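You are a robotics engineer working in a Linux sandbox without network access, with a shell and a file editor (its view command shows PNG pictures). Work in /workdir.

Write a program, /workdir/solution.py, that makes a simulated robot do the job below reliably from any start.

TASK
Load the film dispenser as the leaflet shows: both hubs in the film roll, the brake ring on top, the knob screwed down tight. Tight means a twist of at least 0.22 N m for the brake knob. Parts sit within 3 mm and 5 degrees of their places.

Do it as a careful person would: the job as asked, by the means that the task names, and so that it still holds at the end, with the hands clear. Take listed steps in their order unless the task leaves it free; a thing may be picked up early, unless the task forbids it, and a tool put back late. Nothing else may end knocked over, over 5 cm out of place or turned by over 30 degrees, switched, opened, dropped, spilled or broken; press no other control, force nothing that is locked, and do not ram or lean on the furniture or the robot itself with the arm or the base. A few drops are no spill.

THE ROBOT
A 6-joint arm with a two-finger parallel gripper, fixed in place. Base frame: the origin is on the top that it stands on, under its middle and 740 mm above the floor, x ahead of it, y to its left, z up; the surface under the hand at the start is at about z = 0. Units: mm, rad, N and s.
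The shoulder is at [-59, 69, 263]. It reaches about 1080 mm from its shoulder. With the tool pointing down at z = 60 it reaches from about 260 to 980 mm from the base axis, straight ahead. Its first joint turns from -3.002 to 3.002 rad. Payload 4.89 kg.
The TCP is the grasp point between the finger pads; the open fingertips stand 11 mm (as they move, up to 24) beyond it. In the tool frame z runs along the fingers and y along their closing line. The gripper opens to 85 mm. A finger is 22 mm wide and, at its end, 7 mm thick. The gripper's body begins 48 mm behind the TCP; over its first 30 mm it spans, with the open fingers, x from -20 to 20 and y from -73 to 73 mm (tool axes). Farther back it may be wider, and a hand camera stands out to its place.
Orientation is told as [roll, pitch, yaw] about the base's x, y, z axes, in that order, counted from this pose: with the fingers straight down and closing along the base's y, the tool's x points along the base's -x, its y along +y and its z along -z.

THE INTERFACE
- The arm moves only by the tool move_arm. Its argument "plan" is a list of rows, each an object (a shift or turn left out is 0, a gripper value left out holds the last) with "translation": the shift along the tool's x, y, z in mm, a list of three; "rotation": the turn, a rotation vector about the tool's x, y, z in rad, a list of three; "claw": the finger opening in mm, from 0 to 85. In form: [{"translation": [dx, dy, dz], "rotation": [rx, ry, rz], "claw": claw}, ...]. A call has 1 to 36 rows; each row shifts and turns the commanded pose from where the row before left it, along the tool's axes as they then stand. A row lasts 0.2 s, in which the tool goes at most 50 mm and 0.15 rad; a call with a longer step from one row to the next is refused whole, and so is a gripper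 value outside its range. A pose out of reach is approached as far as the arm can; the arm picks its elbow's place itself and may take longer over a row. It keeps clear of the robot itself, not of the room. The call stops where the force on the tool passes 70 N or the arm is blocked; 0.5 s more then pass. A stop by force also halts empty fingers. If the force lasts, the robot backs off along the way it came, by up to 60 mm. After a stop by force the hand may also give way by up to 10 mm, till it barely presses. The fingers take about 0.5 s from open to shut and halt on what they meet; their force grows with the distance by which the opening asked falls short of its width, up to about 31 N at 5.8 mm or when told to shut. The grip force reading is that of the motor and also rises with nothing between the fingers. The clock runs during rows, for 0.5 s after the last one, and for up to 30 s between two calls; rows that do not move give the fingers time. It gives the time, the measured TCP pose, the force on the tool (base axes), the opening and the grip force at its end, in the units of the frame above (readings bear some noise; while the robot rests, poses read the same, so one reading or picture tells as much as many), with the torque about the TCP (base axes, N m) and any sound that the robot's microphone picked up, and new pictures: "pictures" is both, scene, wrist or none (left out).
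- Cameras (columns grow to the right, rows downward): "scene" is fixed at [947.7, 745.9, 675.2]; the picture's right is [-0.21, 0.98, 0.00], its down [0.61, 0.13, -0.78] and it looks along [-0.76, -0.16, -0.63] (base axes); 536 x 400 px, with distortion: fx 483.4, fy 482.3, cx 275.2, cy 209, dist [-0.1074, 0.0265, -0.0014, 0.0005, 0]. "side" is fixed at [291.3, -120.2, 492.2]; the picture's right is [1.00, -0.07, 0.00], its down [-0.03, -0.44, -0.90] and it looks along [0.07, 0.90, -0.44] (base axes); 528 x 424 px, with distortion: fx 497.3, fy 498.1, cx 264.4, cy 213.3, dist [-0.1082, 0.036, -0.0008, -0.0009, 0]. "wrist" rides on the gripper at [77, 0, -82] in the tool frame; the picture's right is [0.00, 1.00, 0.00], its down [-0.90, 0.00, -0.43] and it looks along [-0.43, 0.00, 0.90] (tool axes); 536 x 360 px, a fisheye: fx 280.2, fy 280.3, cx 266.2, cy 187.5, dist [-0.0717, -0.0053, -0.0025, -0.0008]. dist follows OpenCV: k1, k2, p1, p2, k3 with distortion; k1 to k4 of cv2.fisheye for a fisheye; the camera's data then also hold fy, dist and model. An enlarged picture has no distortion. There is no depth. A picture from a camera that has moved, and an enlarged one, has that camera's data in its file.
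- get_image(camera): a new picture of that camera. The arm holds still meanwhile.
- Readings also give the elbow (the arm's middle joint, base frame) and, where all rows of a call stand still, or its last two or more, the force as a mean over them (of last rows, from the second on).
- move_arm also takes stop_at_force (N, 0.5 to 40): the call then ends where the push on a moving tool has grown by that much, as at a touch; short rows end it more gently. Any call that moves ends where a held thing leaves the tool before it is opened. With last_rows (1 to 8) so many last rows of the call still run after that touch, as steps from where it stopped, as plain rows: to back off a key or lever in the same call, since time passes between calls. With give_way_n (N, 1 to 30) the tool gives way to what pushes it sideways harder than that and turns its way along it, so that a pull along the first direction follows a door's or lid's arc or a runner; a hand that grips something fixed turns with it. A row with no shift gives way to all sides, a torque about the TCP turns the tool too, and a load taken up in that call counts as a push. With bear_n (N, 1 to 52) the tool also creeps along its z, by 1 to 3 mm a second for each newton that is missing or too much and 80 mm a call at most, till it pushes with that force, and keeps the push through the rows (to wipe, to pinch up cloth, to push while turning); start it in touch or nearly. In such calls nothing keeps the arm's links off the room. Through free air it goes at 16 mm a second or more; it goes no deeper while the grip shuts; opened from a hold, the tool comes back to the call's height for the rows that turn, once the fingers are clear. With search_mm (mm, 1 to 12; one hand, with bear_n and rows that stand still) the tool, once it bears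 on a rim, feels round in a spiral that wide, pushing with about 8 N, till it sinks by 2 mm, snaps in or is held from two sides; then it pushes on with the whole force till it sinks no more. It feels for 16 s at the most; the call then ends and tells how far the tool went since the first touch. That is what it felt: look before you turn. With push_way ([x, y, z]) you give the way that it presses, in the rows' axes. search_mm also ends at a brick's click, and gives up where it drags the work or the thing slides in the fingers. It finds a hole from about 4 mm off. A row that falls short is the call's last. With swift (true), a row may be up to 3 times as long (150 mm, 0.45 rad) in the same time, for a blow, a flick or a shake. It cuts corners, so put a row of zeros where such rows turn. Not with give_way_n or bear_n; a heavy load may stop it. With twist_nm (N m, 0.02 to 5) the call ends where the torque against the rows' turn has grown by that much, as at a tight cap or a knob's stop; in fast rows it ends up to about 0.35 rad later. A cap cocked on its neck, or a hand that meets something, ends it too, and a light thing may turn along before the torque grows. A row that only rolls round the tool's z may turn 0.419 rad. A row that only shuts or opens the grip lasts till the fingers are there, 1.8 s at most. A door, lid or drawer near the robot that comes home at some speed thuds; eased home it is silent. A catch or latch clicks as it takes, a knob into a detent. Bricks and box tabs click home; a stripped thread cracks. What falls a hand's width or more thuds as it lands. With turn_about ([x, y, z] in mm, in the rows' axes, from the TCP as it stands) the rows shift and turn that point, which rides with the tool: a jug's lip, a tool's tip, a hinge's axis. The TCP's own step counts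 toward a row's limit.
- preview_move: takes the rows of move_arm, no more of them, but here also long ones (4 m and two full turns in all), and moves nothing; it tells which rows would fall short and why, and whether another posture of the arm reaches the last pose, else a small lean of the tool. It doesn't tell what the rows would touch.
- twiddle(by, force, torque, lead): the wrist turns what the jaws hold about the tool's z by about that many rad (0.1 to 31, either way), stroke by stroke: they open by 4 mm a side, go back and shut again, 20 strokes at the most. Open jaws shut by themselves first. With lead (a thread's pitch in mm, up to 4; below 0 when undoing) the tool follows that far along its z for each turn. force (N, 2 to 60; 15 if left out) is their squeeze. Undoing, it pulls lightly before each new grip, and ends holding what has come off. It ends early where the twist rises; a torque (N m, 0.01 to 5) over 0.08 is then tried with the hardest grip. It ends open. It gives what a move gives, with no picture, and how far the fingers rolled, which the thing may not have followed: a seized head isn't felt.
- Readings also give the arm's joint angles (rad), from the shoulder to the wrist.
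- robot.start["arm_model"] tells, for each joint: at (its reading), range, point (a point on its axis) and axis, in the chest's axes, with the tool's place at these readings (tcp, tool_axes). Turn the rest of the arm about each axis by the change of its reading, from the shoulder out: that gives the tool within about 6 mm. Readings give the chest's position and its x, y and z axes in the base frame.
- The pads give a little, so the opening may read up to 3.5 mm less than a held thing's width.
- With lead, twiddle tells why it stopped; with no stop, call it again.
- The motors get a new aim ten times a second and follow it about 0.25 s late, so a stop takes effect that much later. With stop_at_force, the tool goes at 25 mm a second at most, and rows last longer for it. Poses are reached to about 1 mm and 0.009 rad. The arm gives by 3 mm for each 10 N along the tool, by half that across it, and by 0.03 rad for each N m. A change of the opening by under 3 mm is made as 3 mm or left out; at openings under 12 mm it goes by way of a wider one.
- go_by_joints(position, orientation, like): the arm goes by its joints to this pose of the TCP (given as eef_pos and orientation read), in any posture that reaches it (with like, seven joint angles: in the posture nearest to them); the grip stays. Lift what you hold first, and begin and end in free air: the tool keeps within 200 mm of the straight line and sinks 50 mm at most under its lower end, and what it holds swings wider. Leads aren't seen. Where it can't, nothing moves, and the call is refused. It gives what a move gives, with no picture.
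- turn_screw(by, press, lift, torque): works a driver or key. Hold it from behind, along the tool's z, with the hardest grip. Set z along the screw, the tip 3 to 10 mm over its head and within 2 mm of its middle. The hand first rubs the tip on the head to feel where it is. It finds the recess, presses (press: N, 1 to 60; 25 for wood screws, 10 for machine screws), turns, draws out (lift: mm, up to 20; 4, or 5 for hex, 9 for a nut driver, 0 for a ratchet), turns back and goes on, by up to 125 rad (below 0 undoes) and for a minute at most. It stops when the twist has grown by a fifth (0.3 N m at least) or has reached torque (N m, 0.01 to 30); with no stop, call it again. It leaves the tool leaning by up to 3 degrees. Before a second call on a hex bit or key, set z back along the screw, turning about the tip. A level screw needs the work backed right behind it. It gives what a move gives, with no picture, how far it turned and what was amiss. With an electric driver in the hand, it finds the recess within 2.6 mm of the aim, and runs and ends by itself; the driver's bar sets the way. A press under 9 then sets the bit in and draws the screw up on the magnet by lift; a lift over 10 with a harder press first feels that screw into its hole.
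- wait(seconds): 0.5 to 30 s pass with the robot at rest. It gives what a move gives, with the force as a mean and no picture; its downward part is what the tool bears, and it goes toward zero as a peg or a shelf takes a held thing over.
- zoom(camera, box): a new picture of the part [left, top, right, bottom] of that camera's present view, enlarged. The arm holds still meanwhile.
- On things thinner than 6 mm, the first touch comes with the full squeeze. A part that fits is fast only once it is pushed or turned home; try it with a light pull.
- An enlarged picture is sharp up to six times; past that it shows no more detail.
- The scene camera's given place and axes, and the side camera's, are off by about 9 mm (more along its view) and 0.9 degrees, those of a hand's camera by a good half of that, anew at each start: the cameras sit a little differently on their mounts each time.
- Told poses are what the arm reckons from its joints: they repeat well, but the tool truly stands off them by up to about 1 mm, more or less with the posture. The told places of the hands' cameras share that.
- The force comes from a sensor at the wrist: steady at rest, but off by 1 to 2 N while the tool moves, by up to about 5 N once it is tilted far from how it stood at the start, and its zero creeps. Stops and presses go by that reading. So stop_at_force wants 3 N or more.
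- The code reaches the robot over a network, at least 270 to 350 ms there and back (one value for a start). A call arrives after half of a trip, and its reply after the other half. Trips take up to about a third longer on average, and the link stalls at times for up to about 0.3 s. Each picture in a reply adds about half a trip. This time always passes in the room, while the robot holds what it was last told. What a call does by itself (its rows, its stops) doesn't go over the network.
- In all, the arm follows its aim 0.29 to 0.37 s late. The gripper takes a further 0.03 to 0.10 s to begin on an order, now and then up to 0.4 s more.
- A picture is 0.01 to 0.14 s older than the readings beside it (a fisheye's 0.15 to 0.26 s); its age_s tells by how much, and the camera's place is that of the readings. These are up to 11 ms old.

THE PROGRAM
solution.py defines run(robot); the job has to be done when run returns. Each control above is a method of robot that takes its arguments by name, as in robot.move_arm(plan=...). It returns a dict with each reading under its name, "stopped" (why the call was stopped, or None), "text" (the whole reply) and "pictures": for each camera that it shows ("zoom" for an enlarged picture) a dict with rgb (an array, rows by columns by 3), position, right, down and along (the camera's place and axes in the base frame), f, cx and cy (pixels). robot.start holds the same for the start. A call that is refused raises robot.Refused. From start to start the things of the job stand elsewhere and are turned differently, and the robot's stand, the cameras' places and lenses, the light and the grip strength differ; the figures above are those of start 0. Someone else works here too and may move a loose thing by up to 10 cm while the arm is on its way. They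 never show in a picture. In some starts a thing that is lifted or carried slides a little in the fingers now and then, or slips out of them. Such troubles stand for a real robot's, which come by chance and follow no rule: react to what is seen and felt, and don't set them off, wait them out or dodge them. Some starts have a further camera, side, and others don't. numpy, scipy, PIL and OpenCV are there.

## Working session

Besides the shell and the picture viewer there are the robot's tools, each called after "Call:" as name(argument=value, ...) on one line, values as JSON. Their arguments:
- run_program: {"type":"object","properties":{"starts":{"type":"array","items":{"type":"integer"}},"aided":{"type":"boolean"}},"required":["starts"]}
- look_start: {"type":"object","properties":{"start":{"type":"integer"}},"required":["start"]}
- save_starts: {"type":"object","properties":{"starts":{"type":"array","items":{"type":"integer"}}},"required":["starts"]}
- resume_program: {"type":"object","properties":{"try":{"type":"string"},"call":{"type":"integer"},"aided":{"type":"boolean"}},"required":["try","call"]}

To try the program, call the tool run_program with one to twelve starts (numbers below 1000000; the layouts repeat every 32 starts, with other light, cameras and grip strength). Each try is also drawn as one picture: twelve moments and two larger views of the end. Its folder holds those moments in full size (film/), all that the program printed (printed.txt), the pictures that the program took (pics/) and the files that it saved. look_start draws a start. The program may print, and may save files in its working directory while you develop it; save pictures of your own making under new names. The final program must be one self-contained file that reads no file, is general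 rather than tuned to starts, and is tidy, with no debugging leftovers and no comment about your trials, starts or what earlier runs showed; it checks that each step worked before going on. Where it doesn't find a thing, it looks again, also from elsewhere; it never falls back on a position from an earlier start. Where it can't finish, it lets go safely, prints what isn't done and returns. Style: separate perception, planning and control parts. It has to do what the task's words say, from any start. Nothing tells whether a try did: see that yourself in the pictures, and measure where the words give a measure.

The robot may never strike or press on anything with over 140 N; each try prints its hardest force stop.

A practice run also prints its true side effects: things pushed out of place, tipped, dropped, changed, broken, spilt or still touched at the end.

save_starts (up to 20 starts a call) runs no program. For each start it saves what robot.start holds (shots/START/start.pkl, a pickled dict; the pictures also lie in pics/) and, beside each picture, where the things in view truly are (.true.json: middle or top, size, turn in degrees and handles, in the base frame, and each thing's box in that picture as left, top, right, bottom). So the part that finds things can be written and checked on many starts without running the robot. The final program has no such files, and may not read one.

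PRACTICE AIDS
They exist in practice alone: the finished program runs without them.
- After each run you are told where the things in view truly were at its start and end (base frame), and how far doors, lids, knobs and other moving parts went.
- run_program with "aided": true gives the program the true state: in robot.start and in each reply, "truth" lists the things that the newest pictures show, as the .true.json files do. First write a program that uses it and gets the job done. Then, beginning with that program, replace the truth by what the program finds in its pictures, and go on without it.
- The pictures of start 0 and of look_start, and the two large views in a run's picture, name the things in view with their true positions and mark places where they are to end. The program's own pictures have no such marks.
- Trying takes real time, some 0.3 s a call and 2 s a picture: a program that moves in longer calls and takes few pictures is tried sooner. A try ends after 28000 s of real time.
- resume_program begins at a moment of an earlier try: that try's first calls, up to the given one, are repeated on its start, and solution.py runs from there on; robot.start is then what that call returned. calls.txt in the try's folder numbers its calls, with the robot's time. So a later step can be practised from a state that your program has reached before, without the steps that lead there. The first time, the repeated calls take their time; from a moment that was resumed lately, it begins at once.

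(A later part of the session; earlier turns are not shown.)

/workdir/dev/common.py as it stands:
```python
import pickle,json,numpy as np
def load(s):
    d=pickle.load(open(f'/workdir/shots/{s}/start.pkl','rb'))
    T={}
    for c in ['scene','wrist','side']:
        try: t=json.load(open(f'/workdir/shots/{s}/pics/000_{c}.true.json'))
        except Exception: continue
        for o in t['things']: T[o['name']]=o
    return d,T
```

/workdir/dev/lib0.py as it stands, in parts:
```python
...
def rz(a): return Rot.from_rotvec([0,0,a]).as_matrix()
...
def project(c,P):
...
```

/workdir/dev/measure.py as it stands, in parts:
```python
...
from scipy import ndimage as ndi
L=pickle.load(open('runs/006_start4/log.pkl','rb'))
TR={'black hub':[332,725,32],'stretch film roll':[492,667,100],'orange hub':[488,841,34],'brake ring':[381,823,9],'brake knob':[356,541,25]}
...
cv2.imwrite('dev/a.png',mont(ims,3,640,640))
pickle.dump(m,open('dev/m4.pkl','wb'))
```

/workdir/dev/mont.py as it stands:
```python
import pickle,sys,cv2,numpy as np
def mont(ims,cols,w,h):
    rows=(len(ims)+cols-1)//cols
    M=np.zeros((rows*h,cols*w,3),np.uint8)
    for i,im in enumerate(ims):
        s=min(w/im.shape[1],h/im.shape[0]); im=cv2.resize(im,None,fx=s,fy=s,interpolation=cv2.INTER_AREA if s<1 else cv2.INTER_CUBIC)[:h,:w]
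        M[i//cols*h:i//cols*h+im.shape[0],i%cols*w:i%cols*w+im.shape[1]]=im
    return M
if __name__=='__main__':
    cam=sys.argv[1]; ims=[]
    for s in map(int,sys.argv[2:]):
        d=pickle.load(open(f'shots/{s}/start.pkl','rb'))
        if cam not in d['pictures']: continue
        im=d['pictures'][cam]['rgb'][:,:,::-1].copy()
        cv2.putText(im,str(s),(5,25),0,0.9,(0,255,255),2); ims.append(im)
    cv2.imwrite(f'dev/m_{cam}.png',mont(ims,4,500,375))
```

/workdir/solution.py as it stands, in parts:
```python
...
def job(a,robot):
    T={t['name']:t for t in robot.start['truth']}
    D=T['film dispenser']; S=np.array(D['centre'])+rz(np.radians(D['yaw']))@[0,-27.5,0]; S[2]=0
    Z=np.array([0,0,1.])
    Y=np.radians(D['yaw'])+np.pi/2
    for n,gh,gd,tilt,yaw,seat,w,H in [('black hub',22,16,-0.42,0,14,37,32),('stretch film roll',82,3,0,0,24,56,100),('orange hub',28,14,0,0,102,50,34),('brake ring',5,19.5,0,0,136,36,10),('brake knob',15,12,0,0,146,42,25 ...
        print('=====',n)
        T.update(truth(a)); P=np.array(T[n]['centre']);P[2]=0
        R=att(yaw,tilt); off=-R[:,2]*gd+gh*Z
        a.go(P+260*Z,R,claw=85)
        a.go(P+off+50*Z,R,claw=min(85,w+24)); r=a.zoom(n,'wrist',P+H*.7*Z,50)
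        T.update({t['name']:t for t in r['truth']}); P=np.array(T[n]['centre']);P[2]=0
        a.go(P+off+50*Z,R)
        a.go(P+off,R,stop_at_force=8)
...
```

View /workdir/dev/a.png

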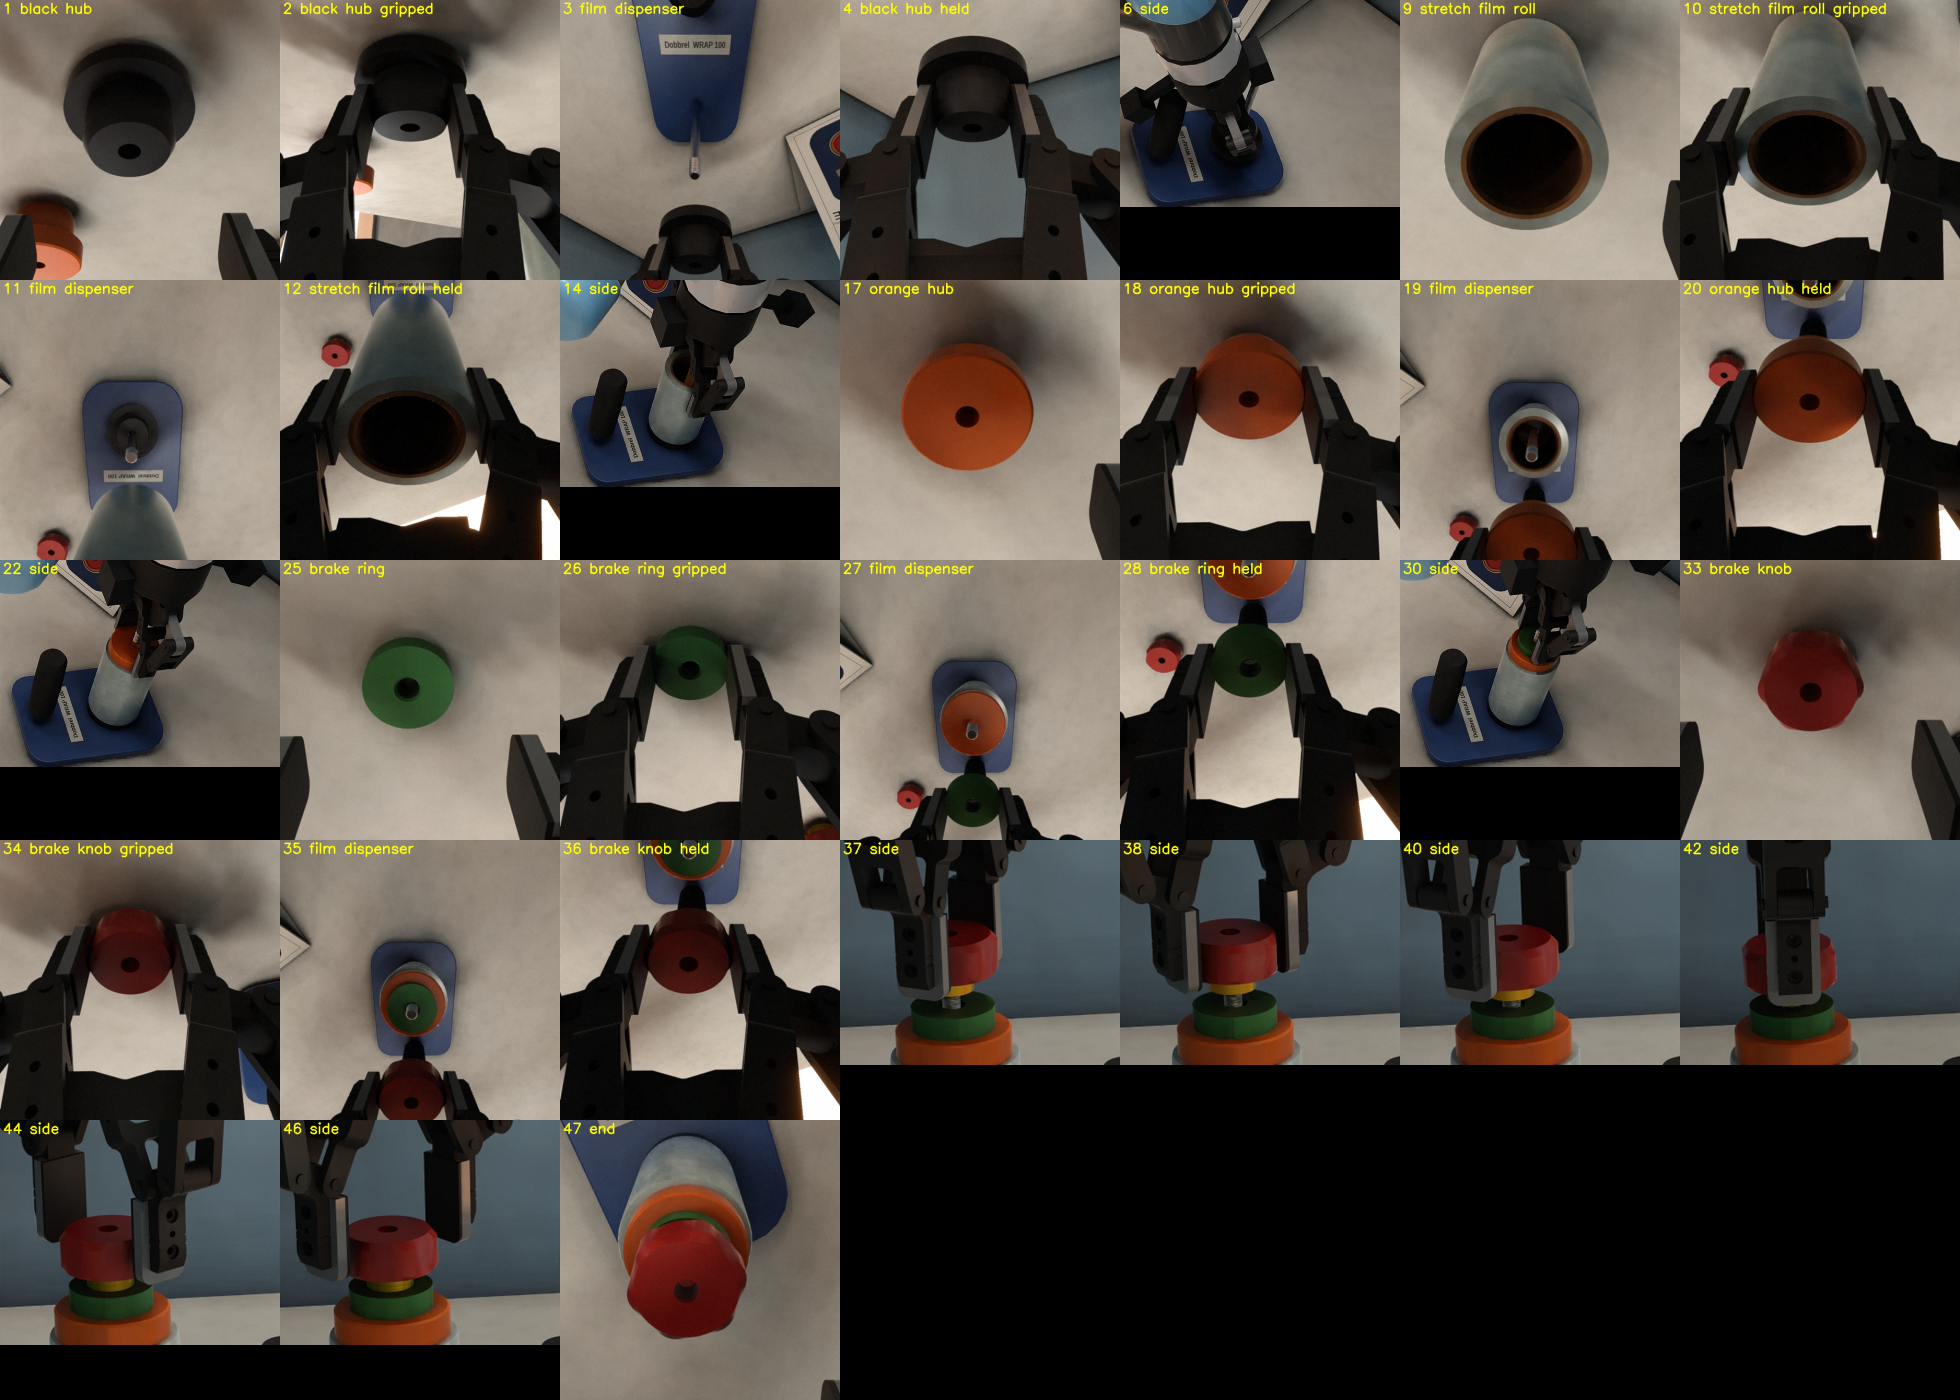

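```bash
cd /workdir; cat > dev/v3.py <<'E'
import sys; sys.path.insert(0,'dev')
from lib0 import *
from common import *
from mont import mont
out=[]
for s in range(40):
    d,T=load(s); D=T['film dispenser']; S=np.array(D['centre'])+rz(np.radians(D['yaw']))@[0,-27.5,0]
    c=d['pictures']['scene']; aim=c['position']-c['along']*c['position'][2]/c['along'][2]
    mid=np.mean([v['centre'] for k,v in T.items() if k!='leaflet'],0)
    out.append((s,int(np.linalg.norm(S[:2]-[60,0])),int(np.linalg.norm((aim-mid)[:2]))))
print(out)
def rect(c,O,X,Y,xr,yr,S,g,gam=.55):
    u,v=np.meshgrid(np.arange(xr[0],xr[1],1/S),np.arange(yr[1],yr[0],-1/S))
    P=O+u.reshape(-1,1)*X+v.reshape(-1,1)*Y
    im=cv2.remap(c['rgb'],project(c,P).reshape(u.shape+(2,)).astype(np.float32),None,cv2.INTER_CUBIC)
    im=(255*(im/255.)**gam).astype(np.uint8)[:,:,::-1].copy()
    for x in range(xr[0],xr[1],g):
        for y in range(yr[0],yr[1],g): cv2.circle(im,(int((x-xr[0])*S),int((yr[1]-y)*S)),2 if x%(5*g)==0 and y%(5*g)==0 else 1,(255,0,255) if x==0 or y==0 else(0,255,255),-1)
    return im
ims=[rect(load(s)[0]['pictures'][c],np.array([0,0,100.]),np.array([1,0,0]),np.array([0,1,0]),(-300,300),(-300,300),.8,50) for s,c in[(17,'scene'),(25,'scene'),(11,'scene'),(6,'wrist')]]
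top=mont(ims,4,480,480)
ims=[]
for s,c in[(0,'side'),(22,'scene')]:
    d,T=load(s); Lf=T['leaflet']; R=rz(np.radians(Lf['yaw'])); O=np.array(Lf['centre'])*[1,1,0]+R@[0,-96.5,0]; a=np.radians(55)
    ims.append(rect(d['pictures'][c],O,R[:,0],R@[0,np.cos(a),np.sin(a)],(-240,240),(-20,360),2,20,.8))
cv2.imwrite('dev/a.png',np.vstack([top,mont(ims,2,960,760)]))
E
python3 dev/v3.py
```

```text
[(0, 613, 220), (1, 359, 170), (2, 588, 149), (3, 870, 104), (4, 512, 240), (5, 789, 187), (6, 568, 64), (7, 854, 120), (8, 466, 41), (9, 537, 164), (10, 860, 252), (11, 475, 223), (12, 509, 95), (13, 853, 121), (14, 852, 85), (15, 487, 177), (16, 818, 164), (17, 508, 55), (18, 860, 187), (19, 528, 140), (20, 616, 12), (21, 669, 240), (22, 794, 260), (23, 573, 84), (24, 778, 294), (25, 530, 160), (26, 728, 108), (27, 791, 188), (28, 788, 121), (29, 712, 114), (30, 498, 64), (31, 515, 204), (32, 613, 265), (33, 359, 88), (34, 588, 130), (35, 870, 138), (36, 512, 264), (37, 789, 258), (38, 568, 33), (39, 854, 157)]
```

View /workdir/dev/a.png

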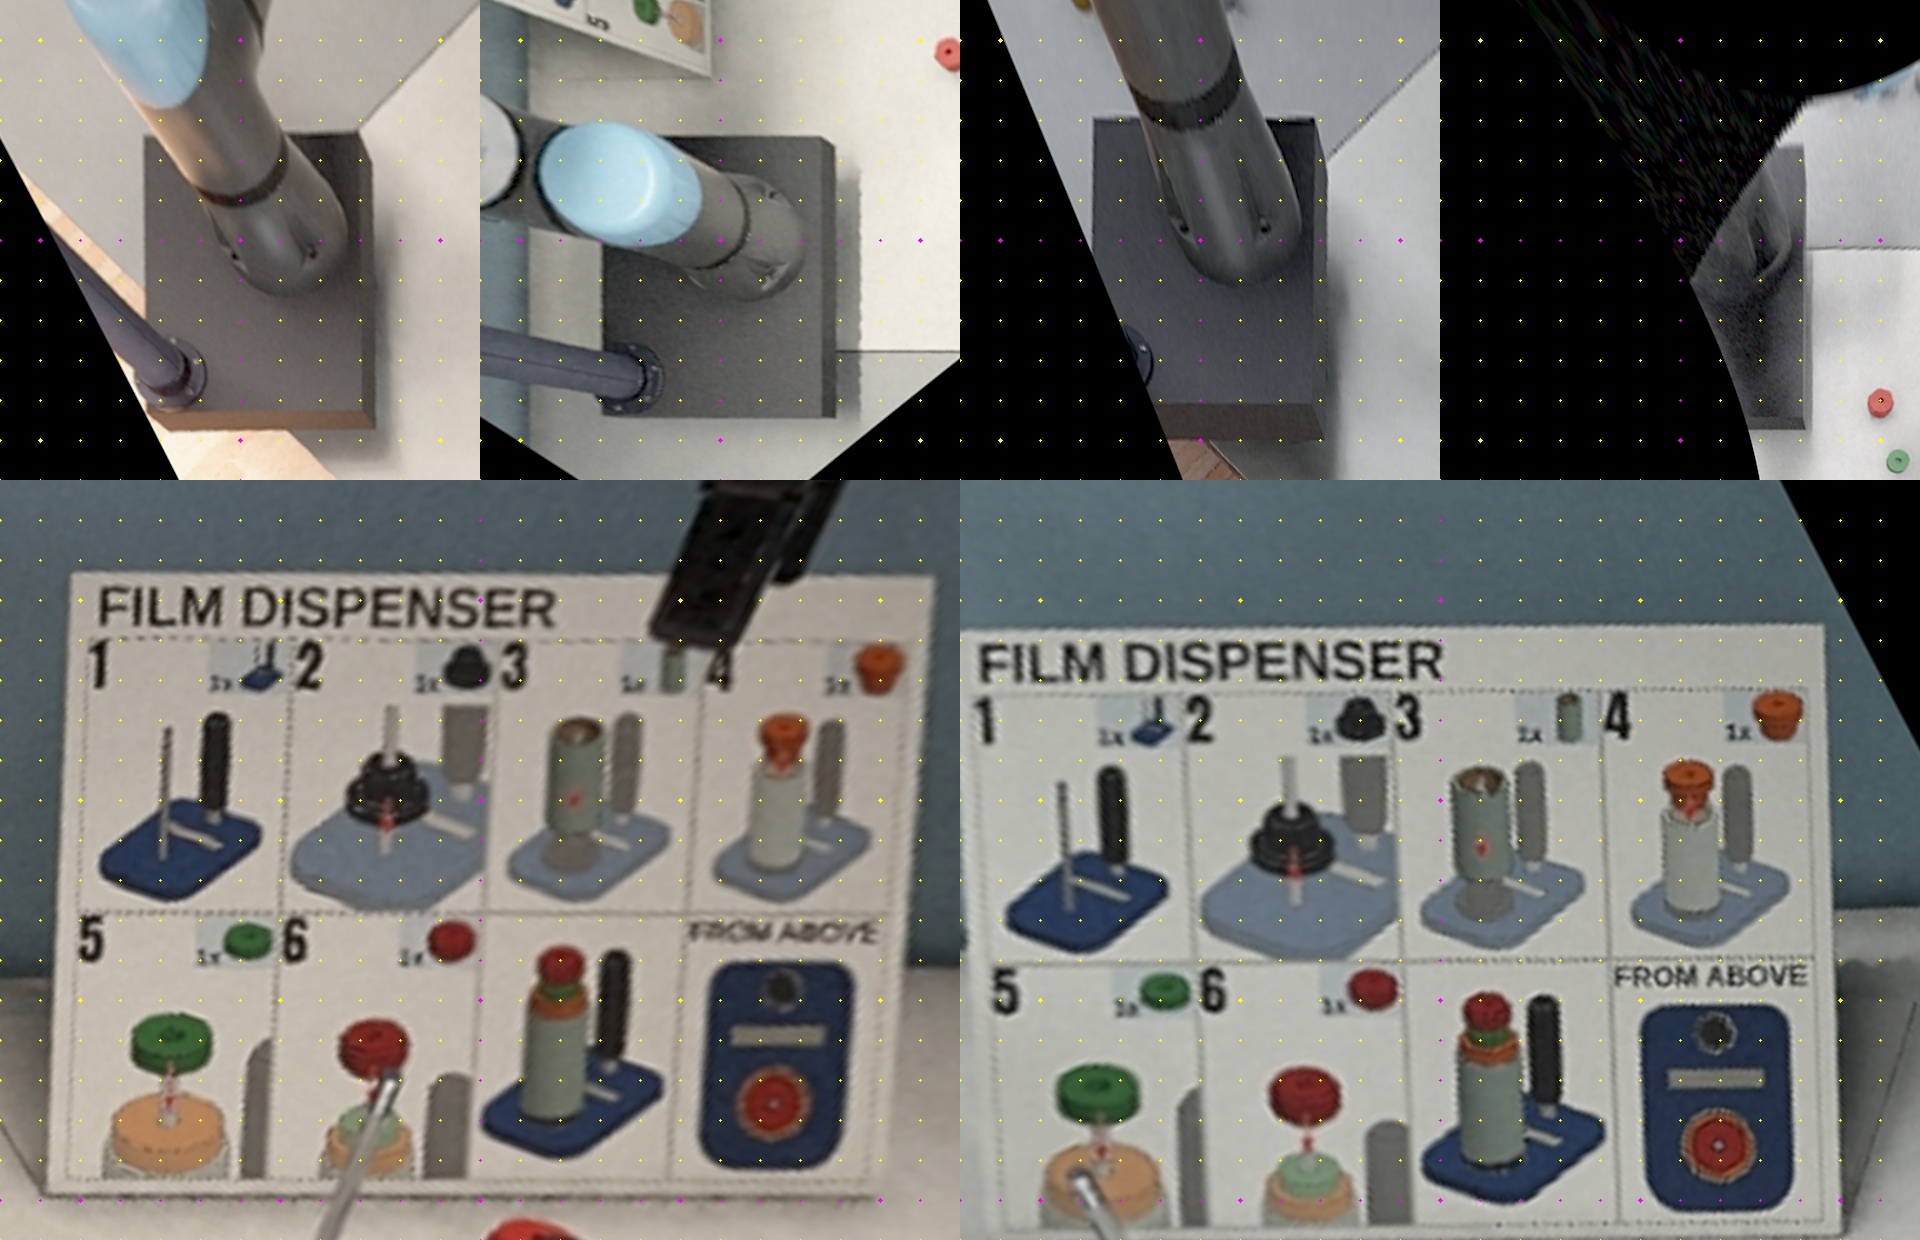

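```bash
cd /workdir; mkdir -p dev/src; python3 - <<'E'
import cv2,numpy as np
H=cv2.getPerspectiveTransform(np.float32([[48,1196],[872,1197],[937,576],[72,573]]),np.float32([[-210,0],[210,0],[210,305],[-210,305]]))
P=dict(green=[(171,1042),(248,941)],red=[(374,1047),(451,941),(562,966),(773,1103)],orange=[(879,668),(785,735)],blue=[(140,872),(235,832),(260,678),(520,1138),(640,1085),(725,1000),(835,1000),(715,1145),(830,1145)],black=[(388,792),(467,668),(216,760),(614,1000)],white=[(650,610),(800,610),(115,1000),(320,1000),(125,760),(630,1160),(245,885),(510,1000),(525,760)])
for k,v in P.items(): print(k,cv2.perspectiveTransform(np.float32([v]),H)[0].round().astype(int).tolist())
E
cat > dev/src/01_head.py <<'E'
"""Load the film dispenser: black hub, film roll, orange hub, brake ring, brake knob.

Sections: geometry, models of the things and the hand, perception, planning, control, the job.
Units are mm, rad, N and N m. A pose is a 4 x 4 matrix in the robot's base frame.
"""
from dataclasses import dataclass, field
from functools import lru_cache
from itertools import product

import cv2
import numpy as np
from scipy import ndimage
from scipy.optimize import least_squares
from scipy.spatial import ConvexHull
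from scipy.spatial.transform import Rotation

# ======================================================================================
# Geometry
# ======================================================================================

UP = np.array([0.0, 0.0, 1.0])


def frame(axes=None, origin=(0, 0, 0)):
    """Pose(s) from axes and origin(s); leading dimensions broadcast."""
    axes = np.eye(3) if axes is None else np.asarray(axes)
    origin = np.asarray(origin, float)
    pose = np.zeros(np.broadcast_shapes(axes.shape[:-2], origin.shape[:-1]) + (4, 4))
    pose[..., :3, :3], pose[..., :3, 3], pose[..., 3, 3] = axes, origin, 1.0
    return pose


def turn(axis, angle):
    """Rotation matrices about the coordinate axis 'x', 'y' or 'z'."""
    angle = np.asarray(angle, float)
    return Rotation.from_euler(axis, angle.reshape(-1, 1)).as_matrix().reshape(angle.shape + (3, 3))


def rotation_vector(axes):
    return Rotation.from_matrix(axes).as_rotvec()


def apply(pose, points):
    """Points (n x 3) carried by one pose, or by each of several."""
    return np.asarray(points, float) @ np.swapaxes(pose[..., :3, :3], -1, -2) + pose[..., None, :3, 3]


def point_of(pose, point):
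    return pose[..., :3, :3] @ np.asarray(point, float) + pose[..., :3, 3]


def shifted(pose, shift):
    return frame(pose[..., :3, :3], pose[..., :3, 3] + shift)


def nudged(pose, change):
    """The pose shifted by change[:3] and turned on the spot by change[3:], in base axes."""
    return frame(Rotation.from_rotvec(change[3:]).as_matrix() @ pose[:3, :3], pose[:3, 3] + change[:3])


def length(vectors):
    return np.linalg.norm(vectors, axis=-1)


def unit(vectors):
    return vectors / (length(vectors)[..., None] + 1e-12)


def wrapped(angle):
    return (angle + np.pi) % (2 * np.pi) - np.pi


def bearing(vector):
    return np.arctan2(vector[..., 1], vector[..., 0])


def heading(angle):
    """Level unit vector(s) with that bearing."""
    return np.stack([np.cos(angle), np.sin(angle), np.zeros_like(angle)], axis=-1)


def tilt_of(pose):
    return float(np.arccos(np.clip(pose[2, 2], -1, 1)))


def tool_axes(yaw, lean):
    """The hand with a level closing line. A positive lean brings its camera to the top."""
    return turn("z", yaw) @ np.diag([-1.0, 1.0, -1.0]) @ turn("y", lean)


def yaw_of(tool):
    return float(bearing(tool[:3, 1]) - np.pi / 2)


class Convex:
    """A convex solid, as the cameras see it."""

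    def __init__(self, points):
        hull = ConvexHull(points)
        self.points = hull.points
        self.facets = hull.equations
        self.planes = np.unique(hull.equations.round(5), axis=0)
        facet, corner = np.nonzero(hull.neighbors > np.arange(len(hull.neighbors))[:, None])
        self.edge_facets = np.column_stack([facet, hull.neighbors[facet, corner]])
        self.edges = hull.points[hull.simplices[facet[:, None], (corner[:, None] + [1, 2]) % 3]]

    def rim(self, eye):
        """The edges that bound the solid as seen from the eye."""
        facing = (self.facets[:, :3] @ eye + self.facets[:, 3] > 0)[self.edge_facets]
        return self.edges[facing[:, 0] != facing[:, 1]]

    def crosses(self, eye, points, beyond=0.0):
        """Whether the sight line to each point, and so far beyond it, passes through the solid."""
        slope = unit(points - eye) @ self.planes[:, :3].T + 1e-12
        meet = -(self.planes[:, :3] @ eye + self.planes[:, 3] + 0.05) / slope
        enter = np.where(slope < 0, meet, 0.0).max(axis=1)
        leave = np.where(slope > 0, meet, np.inf).min(axis=1)
        return np.minimum(leave, length(points - eye) + beyond) > enter


@dataclass
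class Block:
    """A box whose upright edges may be rounded, up to a cylinder; used for clearances."""
    low: tuple
    high: tuple
    rounding: float = 0.0

    def distance(self, points):
        low, high = np.array(self.low, float), np.array(self.high, float)
        out = np.abs(points - (low + high) / 2) - (high - low) / 2
        x, y, z = out[..., 0] + self.rounding, out[..., 1] + self.rounding, out[..., 2]
        side = np.hypot(np.maximum(x, 0), np.maximum(y, 0)) + np.minimum(np.maximum(x, y), 0) - self.rounding
        return np.hypot(np.maximum(side, 0), np.maximum(z, 0)) + np.minimum(np.maximum(side, z), 0)

    def corners(self):
        return np.array(list(product(*zip(self.low, self.high))), float)

    def skin(self, spacing):
        """Points spread over the surface."""
        ticks = [np.linspace(a, b, int(np.ceil((b - a) / spacing)) + 1) for a, b in zip(self.low, self.high)]
        points = np.array(list(product(*ticks)))
        points = points[((points == self.low) | (points == self.high)).any(axis=1)]
        core = np.clip(points[:, :2], np.add(self.low[:2], self.rounding), np.subtract(self.high[:2], self.rounding))
        points[:, :2] = core + self.rounding * unit(points[:, :2] - core)
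        return points


def cylinder(radius, bottom, top, x=0.0, y=0.0):
    return Block((x - radius, y - radius, bottom), (x + radius, y + radius, top), radius)


def circle(radius, z, count=48):
    return radius * heading(np.arange(count) * 2 * np.pi / count) + z * UP


def lathe(*profile, y=0.0):
    """A convex solid of revolution from (radius, height) pairs."""
    return Convex(np.vstack([circle(radius, z) for radius, z in profile]) + [0, y, 0])


def loop(points):
    """The edges of the closed line through the points."""
    points = np.asarray(points, float)
    return np.stack([points, np.roll(points, -1, axis=0)], axis=1)


E
cat > dev/src/02_models.py <<'E'
# ======================================================================================
# Models: each thing's frame has its origin under its axis, the right way up
# ======================================================================================

SPINDLE_TOP = 161.0
PLATE_TOP = 14.0
THREAD_PITCH = 1.25
TIGHT_TWIST = 0.22


@dataclass(eq=False)
class Thing:
    name: str
    colour: str
    solids: list                 # what bounds it in a picture
    lines: list                  # crisp edges on its faces
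    blocks: list                 # what the hand keeps clear of
    rests: tuple = (0.0,)        # tilts at which it can lie
    period: float = 0.0          # the turn about its axis after which it looks the same; 0 if round
    seat: float = 0.0            # height of its foot in the loaded dispenser
    waist: tuple = ()            # (radius, bottom, top) of the band that it is held by for loading
    girth: tuple = ()            # the same for its widest band, used to turn it over
    rights_from: float = 0.0     # a tilt from which it settles upright by itself
    reversible: bool = False     # both ends are alike
    points: np.ndarray = field(init=False)
    middle: np.ndarray = field(init=False)
    size: float = field(init=False)

    def __post_init__(self):
        self.points = np.vstack([solid.points for solid in self.solids])
        self.middle = (self.points.min(axis=0) + self.points.max(axis=0)) / 2
        self.size = float(length(self.points - self.middle).max())

    def resting(self, axes, spot, floor=0.0):
        """Its pose when it lies with these axes on the floor, its middle over the spot."""
        x, y = spot[:2] - (axes @ self.middle)[:2]
        return frame(axes, (x, y, floor - (self.points @ axes[2]).min()))


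def plate_outline(z, inset=0.0):
    corners = [(35, 85, 20), (-35, 85, 20), (-25, -20, 30), (25, -20, 30)]
    return np.vstack([(radius - inset) * heading(np.pi / 2 * (i + np.linspace(0, 1, 6))) + (x, y, z)
                      for i, (x, y, radius) in enumerate(corners)])


def knob_lobes(z):
    return 21.0 * heading((np.arange(6)[:, None] * np.pi / 3 + [-0.13, 0.0, 0.13]).ravel()) + z * UP


DISPENSER = Thing(
    "film dispenser", "blue",
    solids=[Convex(np.vstack([plate_outline(2), plate_outline(13), plate_outline(PLATE_TOP, 1)])),
            lathe((4, PLATE_TOP), (4, 158.5), (3, SPINDLE_TOP)),
            lathe((10.5, 28), (13, 33), (14, 81), (13, 129), (10.5, 134), y=80)],
    lines=[loop(circle(3, SPINDLE_TOP)), loop([(-35.5, 42.5, 14.2), (35.5, 42.5, 14.2), (35.5, 57.5, 14.2), (-35.5, 57.5, 14.2)])],
    blocks=[Block((-55, -50, 0), (55, 105, PLATE_TOP), 20), cylinder(4, 0, SPINDLE_TOP), cylinder(14, 0, 134, y=80)],
    period=2 * np.pi)
BLACK_HUB = Thing(
    "black hub", "black",
    solids=[lathe((28, 0), (28, 10)), lathe((18.7, 10), (18.7, 26), (15.7, 32))],
    lines=[loop(circle(4.5, 32)), loop(circle(6.5, 0))],
    blocks=[cylinder(28, 0, 10), cylinder(18.7, 10, 32)],
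    rests=(0.0, 2.09, np.pi), seat=14, waist=(18.7, 10, 26), girth=(28, 0, 10), rights_from=0.6)
ROLL = Thing(
    "film roll", "film",
    solids=[lathe((28, 0), (28, 100))],
    lines=[loop(circle(22, 100)), loop(circle(22, 0))],
    blocks=[cylinder(28, 0, 100)],
    rests=(0.0, np.pi / 2), seat=24, waist=(28, 72, 100), girth=(28, 30, 70), reversible=True)
ORANGE_HUB = Thing(
    "orange hub", "orange",
    solids=[lathe((15.7, 0), (18.7, 6), (18.7, 22)), lathe((25, 22), (25, 33), (24, 34))],
    lines=[loop(circle(4.5, 34)), loop(circle(6.5, 0))],
    blocks=[cylinder(18.7, 0, 22), cylinder(25, 22, 34)],
    rests=(0.0, 1.2, np.pi), seat=102, waist=(25, 22, 33), girth=(25, 22, 33))
RING = Thing(
    "brake ring", "green",
    solids=[lathe((18, 0), (18, 10))],
    lines=[loop(circle(5.5, 10)), loop(circle(5.5, 0))],
    blocks=[cylinder(18, 0, 10)],
    rests=(0.0, np.pi / 2), seat=136, waist=(18, 0, 10), girth=(18, 0, 10), rights_from=0.6, reversible=True)
KNOB = Thing(
    "brake knob", "red",
    solids=[lathe((10, 0), (10, 7)), Convex(np.vstack([knob_lobes(7), knob_lobes(22), circle(18, 25)]))],
    lines=[loop(circle(4.3, 25)), loop(circle(10, 0))],
    blocks=[cylinder(10, 0, 7), cylinder(21, 7, 25)],
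    rests=(0.0, 0.57, np.pi / 2, np.pi), period=np.pi / 3, seat=146, waist=(21, 3, 22), girth=(21, 7, 22))

PARTS = (BLACK_HUB, ROLL, ORANGE_HUB, RING, KNOB)     # in the leaflet's order

E
cat > dev/src/03_fit.py <<'E'
# ======================================================================================
# Perception
# ======================================================================================

class View:
    """A picture with its lens, the camera's pose, and the (solid, pose) pairs that may block the sight."""

    def __init__(self, picture, mount_error=None):
        self.rgb = picture["rgb"]
        self.shape = np.array(self.rgb.shape[1::-1])
        self.lens = np.array([[picture["f"], 0, picture["cx"]],
                              [0, picture.get("fy", picture["f"]), picture["cy"]], [0, 0, 1.0]])
        self.distortion = np.array(picture.get("dist", np.zeros(5)), float)
        self.fisheye = picture.get("model") == "fisheye"
        axes = np.column_stack([picture["right"], picture["down"], picture["along"]])
        self.told = frame(Rotation.from_matrix(axes).as_matrix(), picture["position"])
        self.pose = self.told if mount_error is None else self.told @ mount_error
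        self.blockers = []
        self._gradients = {}

    @property
    def eye(self):
        return self.pose[:3, 3]

    def project(self, points):
        """Pixels of the points; those far outside the lens's field land far outside the picture."""
        local = apply(np.linalg.inv(self.pose), np.reshape(points, (-1, 3)))
        ahead = unit(local)[:, 2] > (0.7 if self.distortion.any() and not self.fisheye else 0.25)
        flat = local[:, :2] / np.where(ahead, local[:, 2], np.inf)[:, None]
        if self.fisheye:
            pixels = cv2.fisheye.distortPoints(flat[None], self.lens, self.distortion)[0]
        else:
            k1, k2, p1, p2, k3 = self.distortion
            square = (flat ** 2).sum(axis=1, keepdims=True)
            stretch = 1 + square * (k1 + square * (k2 + square * k3)) + 2 * flat @ [[p2], [p1]]
            pixels = (flat * stretch + square * [p2, p1]) * self.lens.diagonal()[:2] + self.lens[:2, 2]
        return np.where(ahead[:, None], pixels, -1e4)

    def rays(self, pixels):
        undistort = cv2.fisheye.undistortPoints if self.fisheye else cv2.undistortPoints
        flat = undistort(np.array(pixels, float).reshape(-1, 1, 2), self.lens, self.distortion)[:, 0]
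        return unit(np.column_stack([flat, np.ones(len(flat))])) @ self.pose[:3, :3].T

    def at_height(self, pixels, z):
        """Where the pixels' sight lines come down to that height."""
        rays = self.rays(pixels)
        return self.eye + rays * (z - self.eye[2]) / np.minimum(rays[:, 2:], -1e-3)

    def holds(self, pixels, border=0):
        return ((pixels >= border) & (pixels <= self.shape - 1 - border)).all(axis=-1)

    def scale(self, point):
        """Pixels to a millimetre at that point."""
        return self.lens[0, 0] / length(point - self.eye)

    def blocked(self, points):
        hidden = np.zeros(len(points), bool)
        for solid, pose in self.blockers:
            back = np.linalg.inv(pose)
            hidden |= solid.crosses(point_of(back, self.eye), apply(back, points))
        return hidden

    def gradients(self, shrink=1):
        """Colour gradients (along columns, along rows) in units of the picture's grain."""
        if shrink not in self._gradients:
            image = np.log(self.rgb.astype(np.float32) + 25)
            image = cv2.resize(image, None, fx=1 / shrink, fy=1 / shrink, interpolation=cv2.INTER_AREA)
            image = cv2.GaussianBlur(image, (0, 0), 1.0 if shrink == 1 else 0.5)
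            image = 2 * image - image.mean(axis=2, keepdims=True)      # hue counts more than shade
            across, down = cv2.Scharr(image, -1, 1, 0) / 32, cv2.Scharr(image, -1, 0, 1) / 32
            grain = float(np.median(length(across))) + 0.001
            self._gradients[shrink] = across / grain, down / grain
        return self._gradients[shrink]


def sample(image, pixels):
    """The image at an (m x n x 2) array of pixels; zero outside."""
    return cv2.remap(image, pixels.astype(np.float32), None, cv2.INTER_LINEAR)


def outline(thing, pose, view, count):
    """Visible points of the thing's outline and lines: in its frame, as pixels, and their normals."""
    eye = point_of(np.linalg.inv(pose), view.eye)
    rims = np.vstack([solid.rim(eye) for solid in thing.solids])
    edges = np.vstack([rims] + thing.lines)
    span = length(unit(edges[:, 1] - eye) - unit(edges[:, 0] - eye))
    along = np.interp((np.arange(count) + 0.5) * span.sum() / count, np.r_[0, np.cumsum(span)], np.arange(len(span) + 1))
    index = along.astype(int)
    way = edges[index, 1] - edges[index, 0]
    points = edges[index, 0] + way * (along - index)[:, None]
    # A part's rim does not stand out against the part itself.
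    beyond = np.where((index < len(rims)) & (thing is not DISPENSER), np.inf, 0.0)
    hidden = np.any([solid.crosses(eye, points, beyond) for solid in thing.solids], axis=0)
    placed = apply(pose, points)
    pixels = view.project(placed)
    tangents = unit(view.project(apply(pose, points + 0.1 * unit(way))) - pixels)
    seen = ~hidden & ~view.blocked(placed) & view.holds(pixels, 3)
    return points[seen], pixels[seen], tangents[seen, ::-1] * [1, -1]


def edge_offsets(view, pixels, normals, reach):
    """For each outline pixel: the way along its normal to the likeliest edge, and whether there is one."""
    steps = np.arange(-np.ceil(reach) - 1, np.ceil(reach) + 2)
    tangents = normals[:, ::-1] * [1, -1]
    spots = pixels[:, None] + steps[:, None] * normals[:, None]
    across, down = (np.mean([sample(gradient, spots + side * tangents[:, None]) for side in (-3, 0, 3)], axis=0)
                    for gradient in view.gradients())
    strength, askew = (length(across * way[:, None, :1] + down * way[:, None, 1:]) for way in (normals, tangents))
    before, here, after = strength[:, :-2], strength[:, 1:-1], strength[:, 2:]
    peaks = (here >= before) & (here > after) & (here > 1.8) & (here > 2.5 * askew[:, 1:-1])
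    merit = peaks * np.sqrt(here) * np.exp(-(steps[1:-1] / reach) ** 2)
    best = np.arange(len(pixels)), merit.argmax(axis=1)
    bend = np.minimum(before[best] - 2 * here[best] + after[best], -1e-6)
    return steps[1:-1][best[1]] + np.clip(0.5 * (before[best] - after[best]) / bend, -1, 1), peaks[best]


def support(thing, pose, view):
    """The share of the thing's visible outline that has an edge right on it."""
    points, pixels, normals = outline(thing, pose, view, 400)
    if len(points) < 50:
        return 0.0
    offsets, found = edge_offsets(view, pixels, normals, 3.0)
    return float(np.mean(found & (np.abs(offsets) < 1.5)))


def refine(thing, guess, view, slack, reaches=(4.0, 2.5, 1.5, 1.0, 0.6, 0.6)):
    """Draw the outline onto the picture's edges. slack: how far each of the six freedoms may be off."""
    change = np.zeros(6)
    slack = np.asarray(slack, float)
    probes = np.diag([0.01] * 3 + [1e-4] * 3)
    for reach in reaches:
        pose = nudged(guess, change)
        points, pixels, normals = outline(thing, pose, view, 500)
        if len(points) < 30:
            break
        reach = float(np.clip(reach * view.scale(point_of(pose, thing.middle)), 2.5, 40))
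        offsets, found = edge_offsets(view, pixels, normals, reach)
        slopes = np.column_stack([((view.project(apply(nudged(guess, change + probe), points)) - pixels)
                                   * normals).sum(axis=1) / probe.sum() for probe in probes])
        step = np.zeros(6)
        for width in reach * np.array([0.6, 0.4, 0.25, 0.2]):
            weights = 0.3 * found / (1 + ((offsets - slopes @ step) / width) ** 2) ** 2
            step = np.linalg.solve(slopes.T @ (weights[:, None] * slopes) + np.diag(slack ** -2),
                                   slopes.T @ (weights * offsets) - change / slack ** 2)
        change = change + step
    return nudged(guess, change)


class OutlineSearch:
    """Slides outlines over a coarse copy of a picture to where edges run the same way."""
    SHRINK, WAYS = 3, 12

    def __init__(self, view, reach):
        self.view = view
        self.reach = int(np.clip(reach / self.SHRINK, 2, 70))
        across, down = view.gradients(self.SHRINK)
        self.maps = []
        for x, y, _ in heading(np.arange(self.WAYS) * np.pi / self.WAYS):
            strength = np.maximum(length(across * x + down * y) - 1.5 * length(down * x - across * y), 0)
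            near = cv2.dilate((strength / (strength + 6)).astype(np.float32), np.ones((3, 3)))
            self.maps.append(np.pad(cv2.GaussianBlur(near, (0, 0), 1.0), (self.reach, self.reach + 1)))

    def slide(self, thing, pose):
        """(merit, pose) after the best level shift."""
        _, pixels, normals = outline(thing, pose, self.view, 160)
        if len(pixels) < 20:
            return 0.0, pose
        ways = np.round(bearing(normals) / np.pi * self.WAYS).astype(int) % self.WAYS
        side = 2 * self.reach + 1
        merit = sum(self.maps[way][row:row + side, column:column + side]
                    for way, (column, row) in zip(ways, (pixels / self.SHRINK).astype(int))) / (len(pixels) + 10)
        shift = (np.array(np.unravel_index(merit.argmax(), merit.shape))[::-1] - self.reach) * self.SHRINK
        middle = point_of(pose, thing.middle)
        return float(merit.max()), shifted(pose, self.view.at_height(self.view.project(middle) + shift, middle[2])[0] - middle)


E
cat > dev/build.sh <<'E'
cat /workdir/dev/src/*.py > /workdir/dev/sol.py
cp /workdir/dev/sol.py /workdir/solution.py
if [ "$1" != final ]; then cat /workdir/dev/debug.py $1 >> /workdir/solution.py; fi
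E
cat > dev/shape.py <<'E'
import sys,pickle; sys.path.insert(0,'dev')
exec(''.join(open(f'dev/src/{f}').read() for f in['01_head.py','02_models.py','03_fit.py']))
from mont import mont
from common import load
np.set_printoptions(precision=2,suppress=True,linewidth=200)
K={'black hub':BLACK_HUB,'stretch film roll':ROLL,'orange hub':ORANGE_HUB,'brake ring':RING,'brake knob':KNOB,'film dispenser':DISPENSER,'tip':DISPENSER}
L=pickle.load(open('runs/006_start4/log.pkl','rb')); m=pickle.load(open('dev/m4.pkl','rb')); M=nudged(np.eye(4),m)
T=load(4)[1]; T['tip']=T['film dispenser']
ims=[]
import time
for i,(n,c,p,R,_) in enumerate(L):
    if n not in K: continue
    k=K[n]; v=View(c,M); g=k.resting(turn('z',np.radians(T[n]['yaw'])),np.array(T[n]['centre'])); g[2,3]=0
    t=time.time(); s=OutlineSearch(v,40); me,g2=s.slide(k,g); t1=time.time()
    P=refine(k,g if n=='tip' else g2,v,[10,10,5,.002,.002,.2 if k.period else .001])
    print(i,n,'%.2f %.2f'%(me,support(k,P,v)),P[:3,3]-g[:3,3],rotation_vector(P[:3,:3]@g[:3,:3].T)*57.3,'%.2f %.2f'%(t1-t,time.time()-t1))
    im=cv2.resize((255*(c['rgb']/255.)**.6).astype(np.uint8)[:,:,::-1],None,fx=2,fy=2,interpolation=cv2.INTER_CUBIC)
    pts,px,nr=outline(k,P,v,200); o,f=edge_offsets(v,px,nr,3)
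    for q,ok in zip(px,f&(abs(o)<1.5)): cv2.circle(im,tuple(np.round(q*2+.5).astype(int)),1,(0,255,0) if ok else (255,0,255),-1)
    lo=np.maximum(px.min(0)*2-20,0).astype(int); hi=(px.max(0)*2+20).astype(int)
    if i in(1,2,4,5,6,8,11,12,15,20,23,24): ims.append(im[lo[1]:hi[1],lo[0]:hi[0]])
cv2.imwrite('dev/a.png',mont(ims,4,490,490))
E
python3 dev/shape.py
```

```text
green [[-151, 78], [-115, 129]]
red [[-49, 76], [-14, 129], [42, 117], [155, 48]]
orange [[186, 262], [143, 230]]
blue [[-171, 162], [-125, 182], [-116, 256], [28, 30], [87, 57], [126, 100], [181, 100], [127, 27], [186, 27]]
black [[-50, 202], [-15, 261], [-136, 217], [70, 100]]
white [[72, 289], [145, 289], [-180, 99], [-78, 99], [-180, 217], [85, 19], [-118, 156], [18, 100], [16, 217]]
0 film dispenser 0.75 0.88 [-0.41  0.78  1.39] [ 0.03 -0.01  0.73] 0.05 0.04
1 tip 0.65 0.97 [0.66 0.16 0.19] [ 0.11 -0.11  0.59] 0.02 0.04
2 film dispenser 0.76 0.91 [ 0.28 -0.87  1.95] [ 0.04 -0.04  0.99] 0.02 0.05
3 tip 0.66 0.86 [-0.56 -1.    3.67] [0.14 0.26 0.78] 0.02 0.04
4 film dispenser 0.75 0.90 [-0.45 -0.23 -0.14] [-0.05  0.03  0.39] 0.02 0.05
5 tip 0.64 0.58 [ 5.67 -1.48  7.34] [0.1  0.02 1.11] 0.02 0.04
6 brake knob 0.65 0.45 [-4.17  4.93 -9.1 ] [-0.    0.   -0.69] 0.02 0.04
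7 brake knob 0.62 0.44 [ 0.68 -0.99 -1.96] [-0.   -0.   -9.04] 0.03 0.04
8 brake knob 0.71 0.53 [ 0.6   2.57 -0.59] [-0.   -0.01  4.24] 0.03 0.04
10 black hub 0.79 0.95 [ 0.34 -0.06  1.29] [-0.02 -0.02  0.  ] 0.02 0.04
11 black hub 0.75 0.92 [-0.02  0.29  1.63] [0.03 0.01 0.  ] 0.02 0.04
12 black hub 0.76 0.93 [-0.37 -1.21  1.26] [-0.   -0.04  0.  ] 0.02 0.04
14 brake ring 0.78 0.99 [ 0.27 -0.1   1.66] [ 0.01  0.   -0.  ] 0.02 0.04
15 brake ring 0.77 0.95 [-0.53  0.84  1.77] [ 0.01 -0.01  0.  ] 0.02 0.04
16 brake ring 0.81 0.98 [-0.69 -1.29  1.57] [-0.01 -0.02  0.  ] 0.02 0.04
18 stretch film roll 0.72 0.83 [-0.11  0.57 -1.74] [0.02 0.02 0.  ] 0.02 0.04
19 stretch film roll 0.77 0.78 [ 0.75 -0.21 -0.8 ] [-0.01 -0.05  0.  ] 0.02 0.04
20 stretch film roll 0.68 0.90 [ 0.79 -0.01 -0.45] [ 0.04 -0.06  0.  ] 0.02 0.04
22 orange hub 0.78 0.85 [-0.46 -0.99  0.97] [-0.02 -0.01  0.  ] 0.02 0.05
23 orange hub 0.77 0.86 [-1.63 -0.55  1.17] [-0.02 -0.    0.  ] 0.02 0.04
24 orange hub 0.76 0.91 [-1.22 -1.01  1.05] [-0.01 -0.02  0.  ] 0.02 0.04
```

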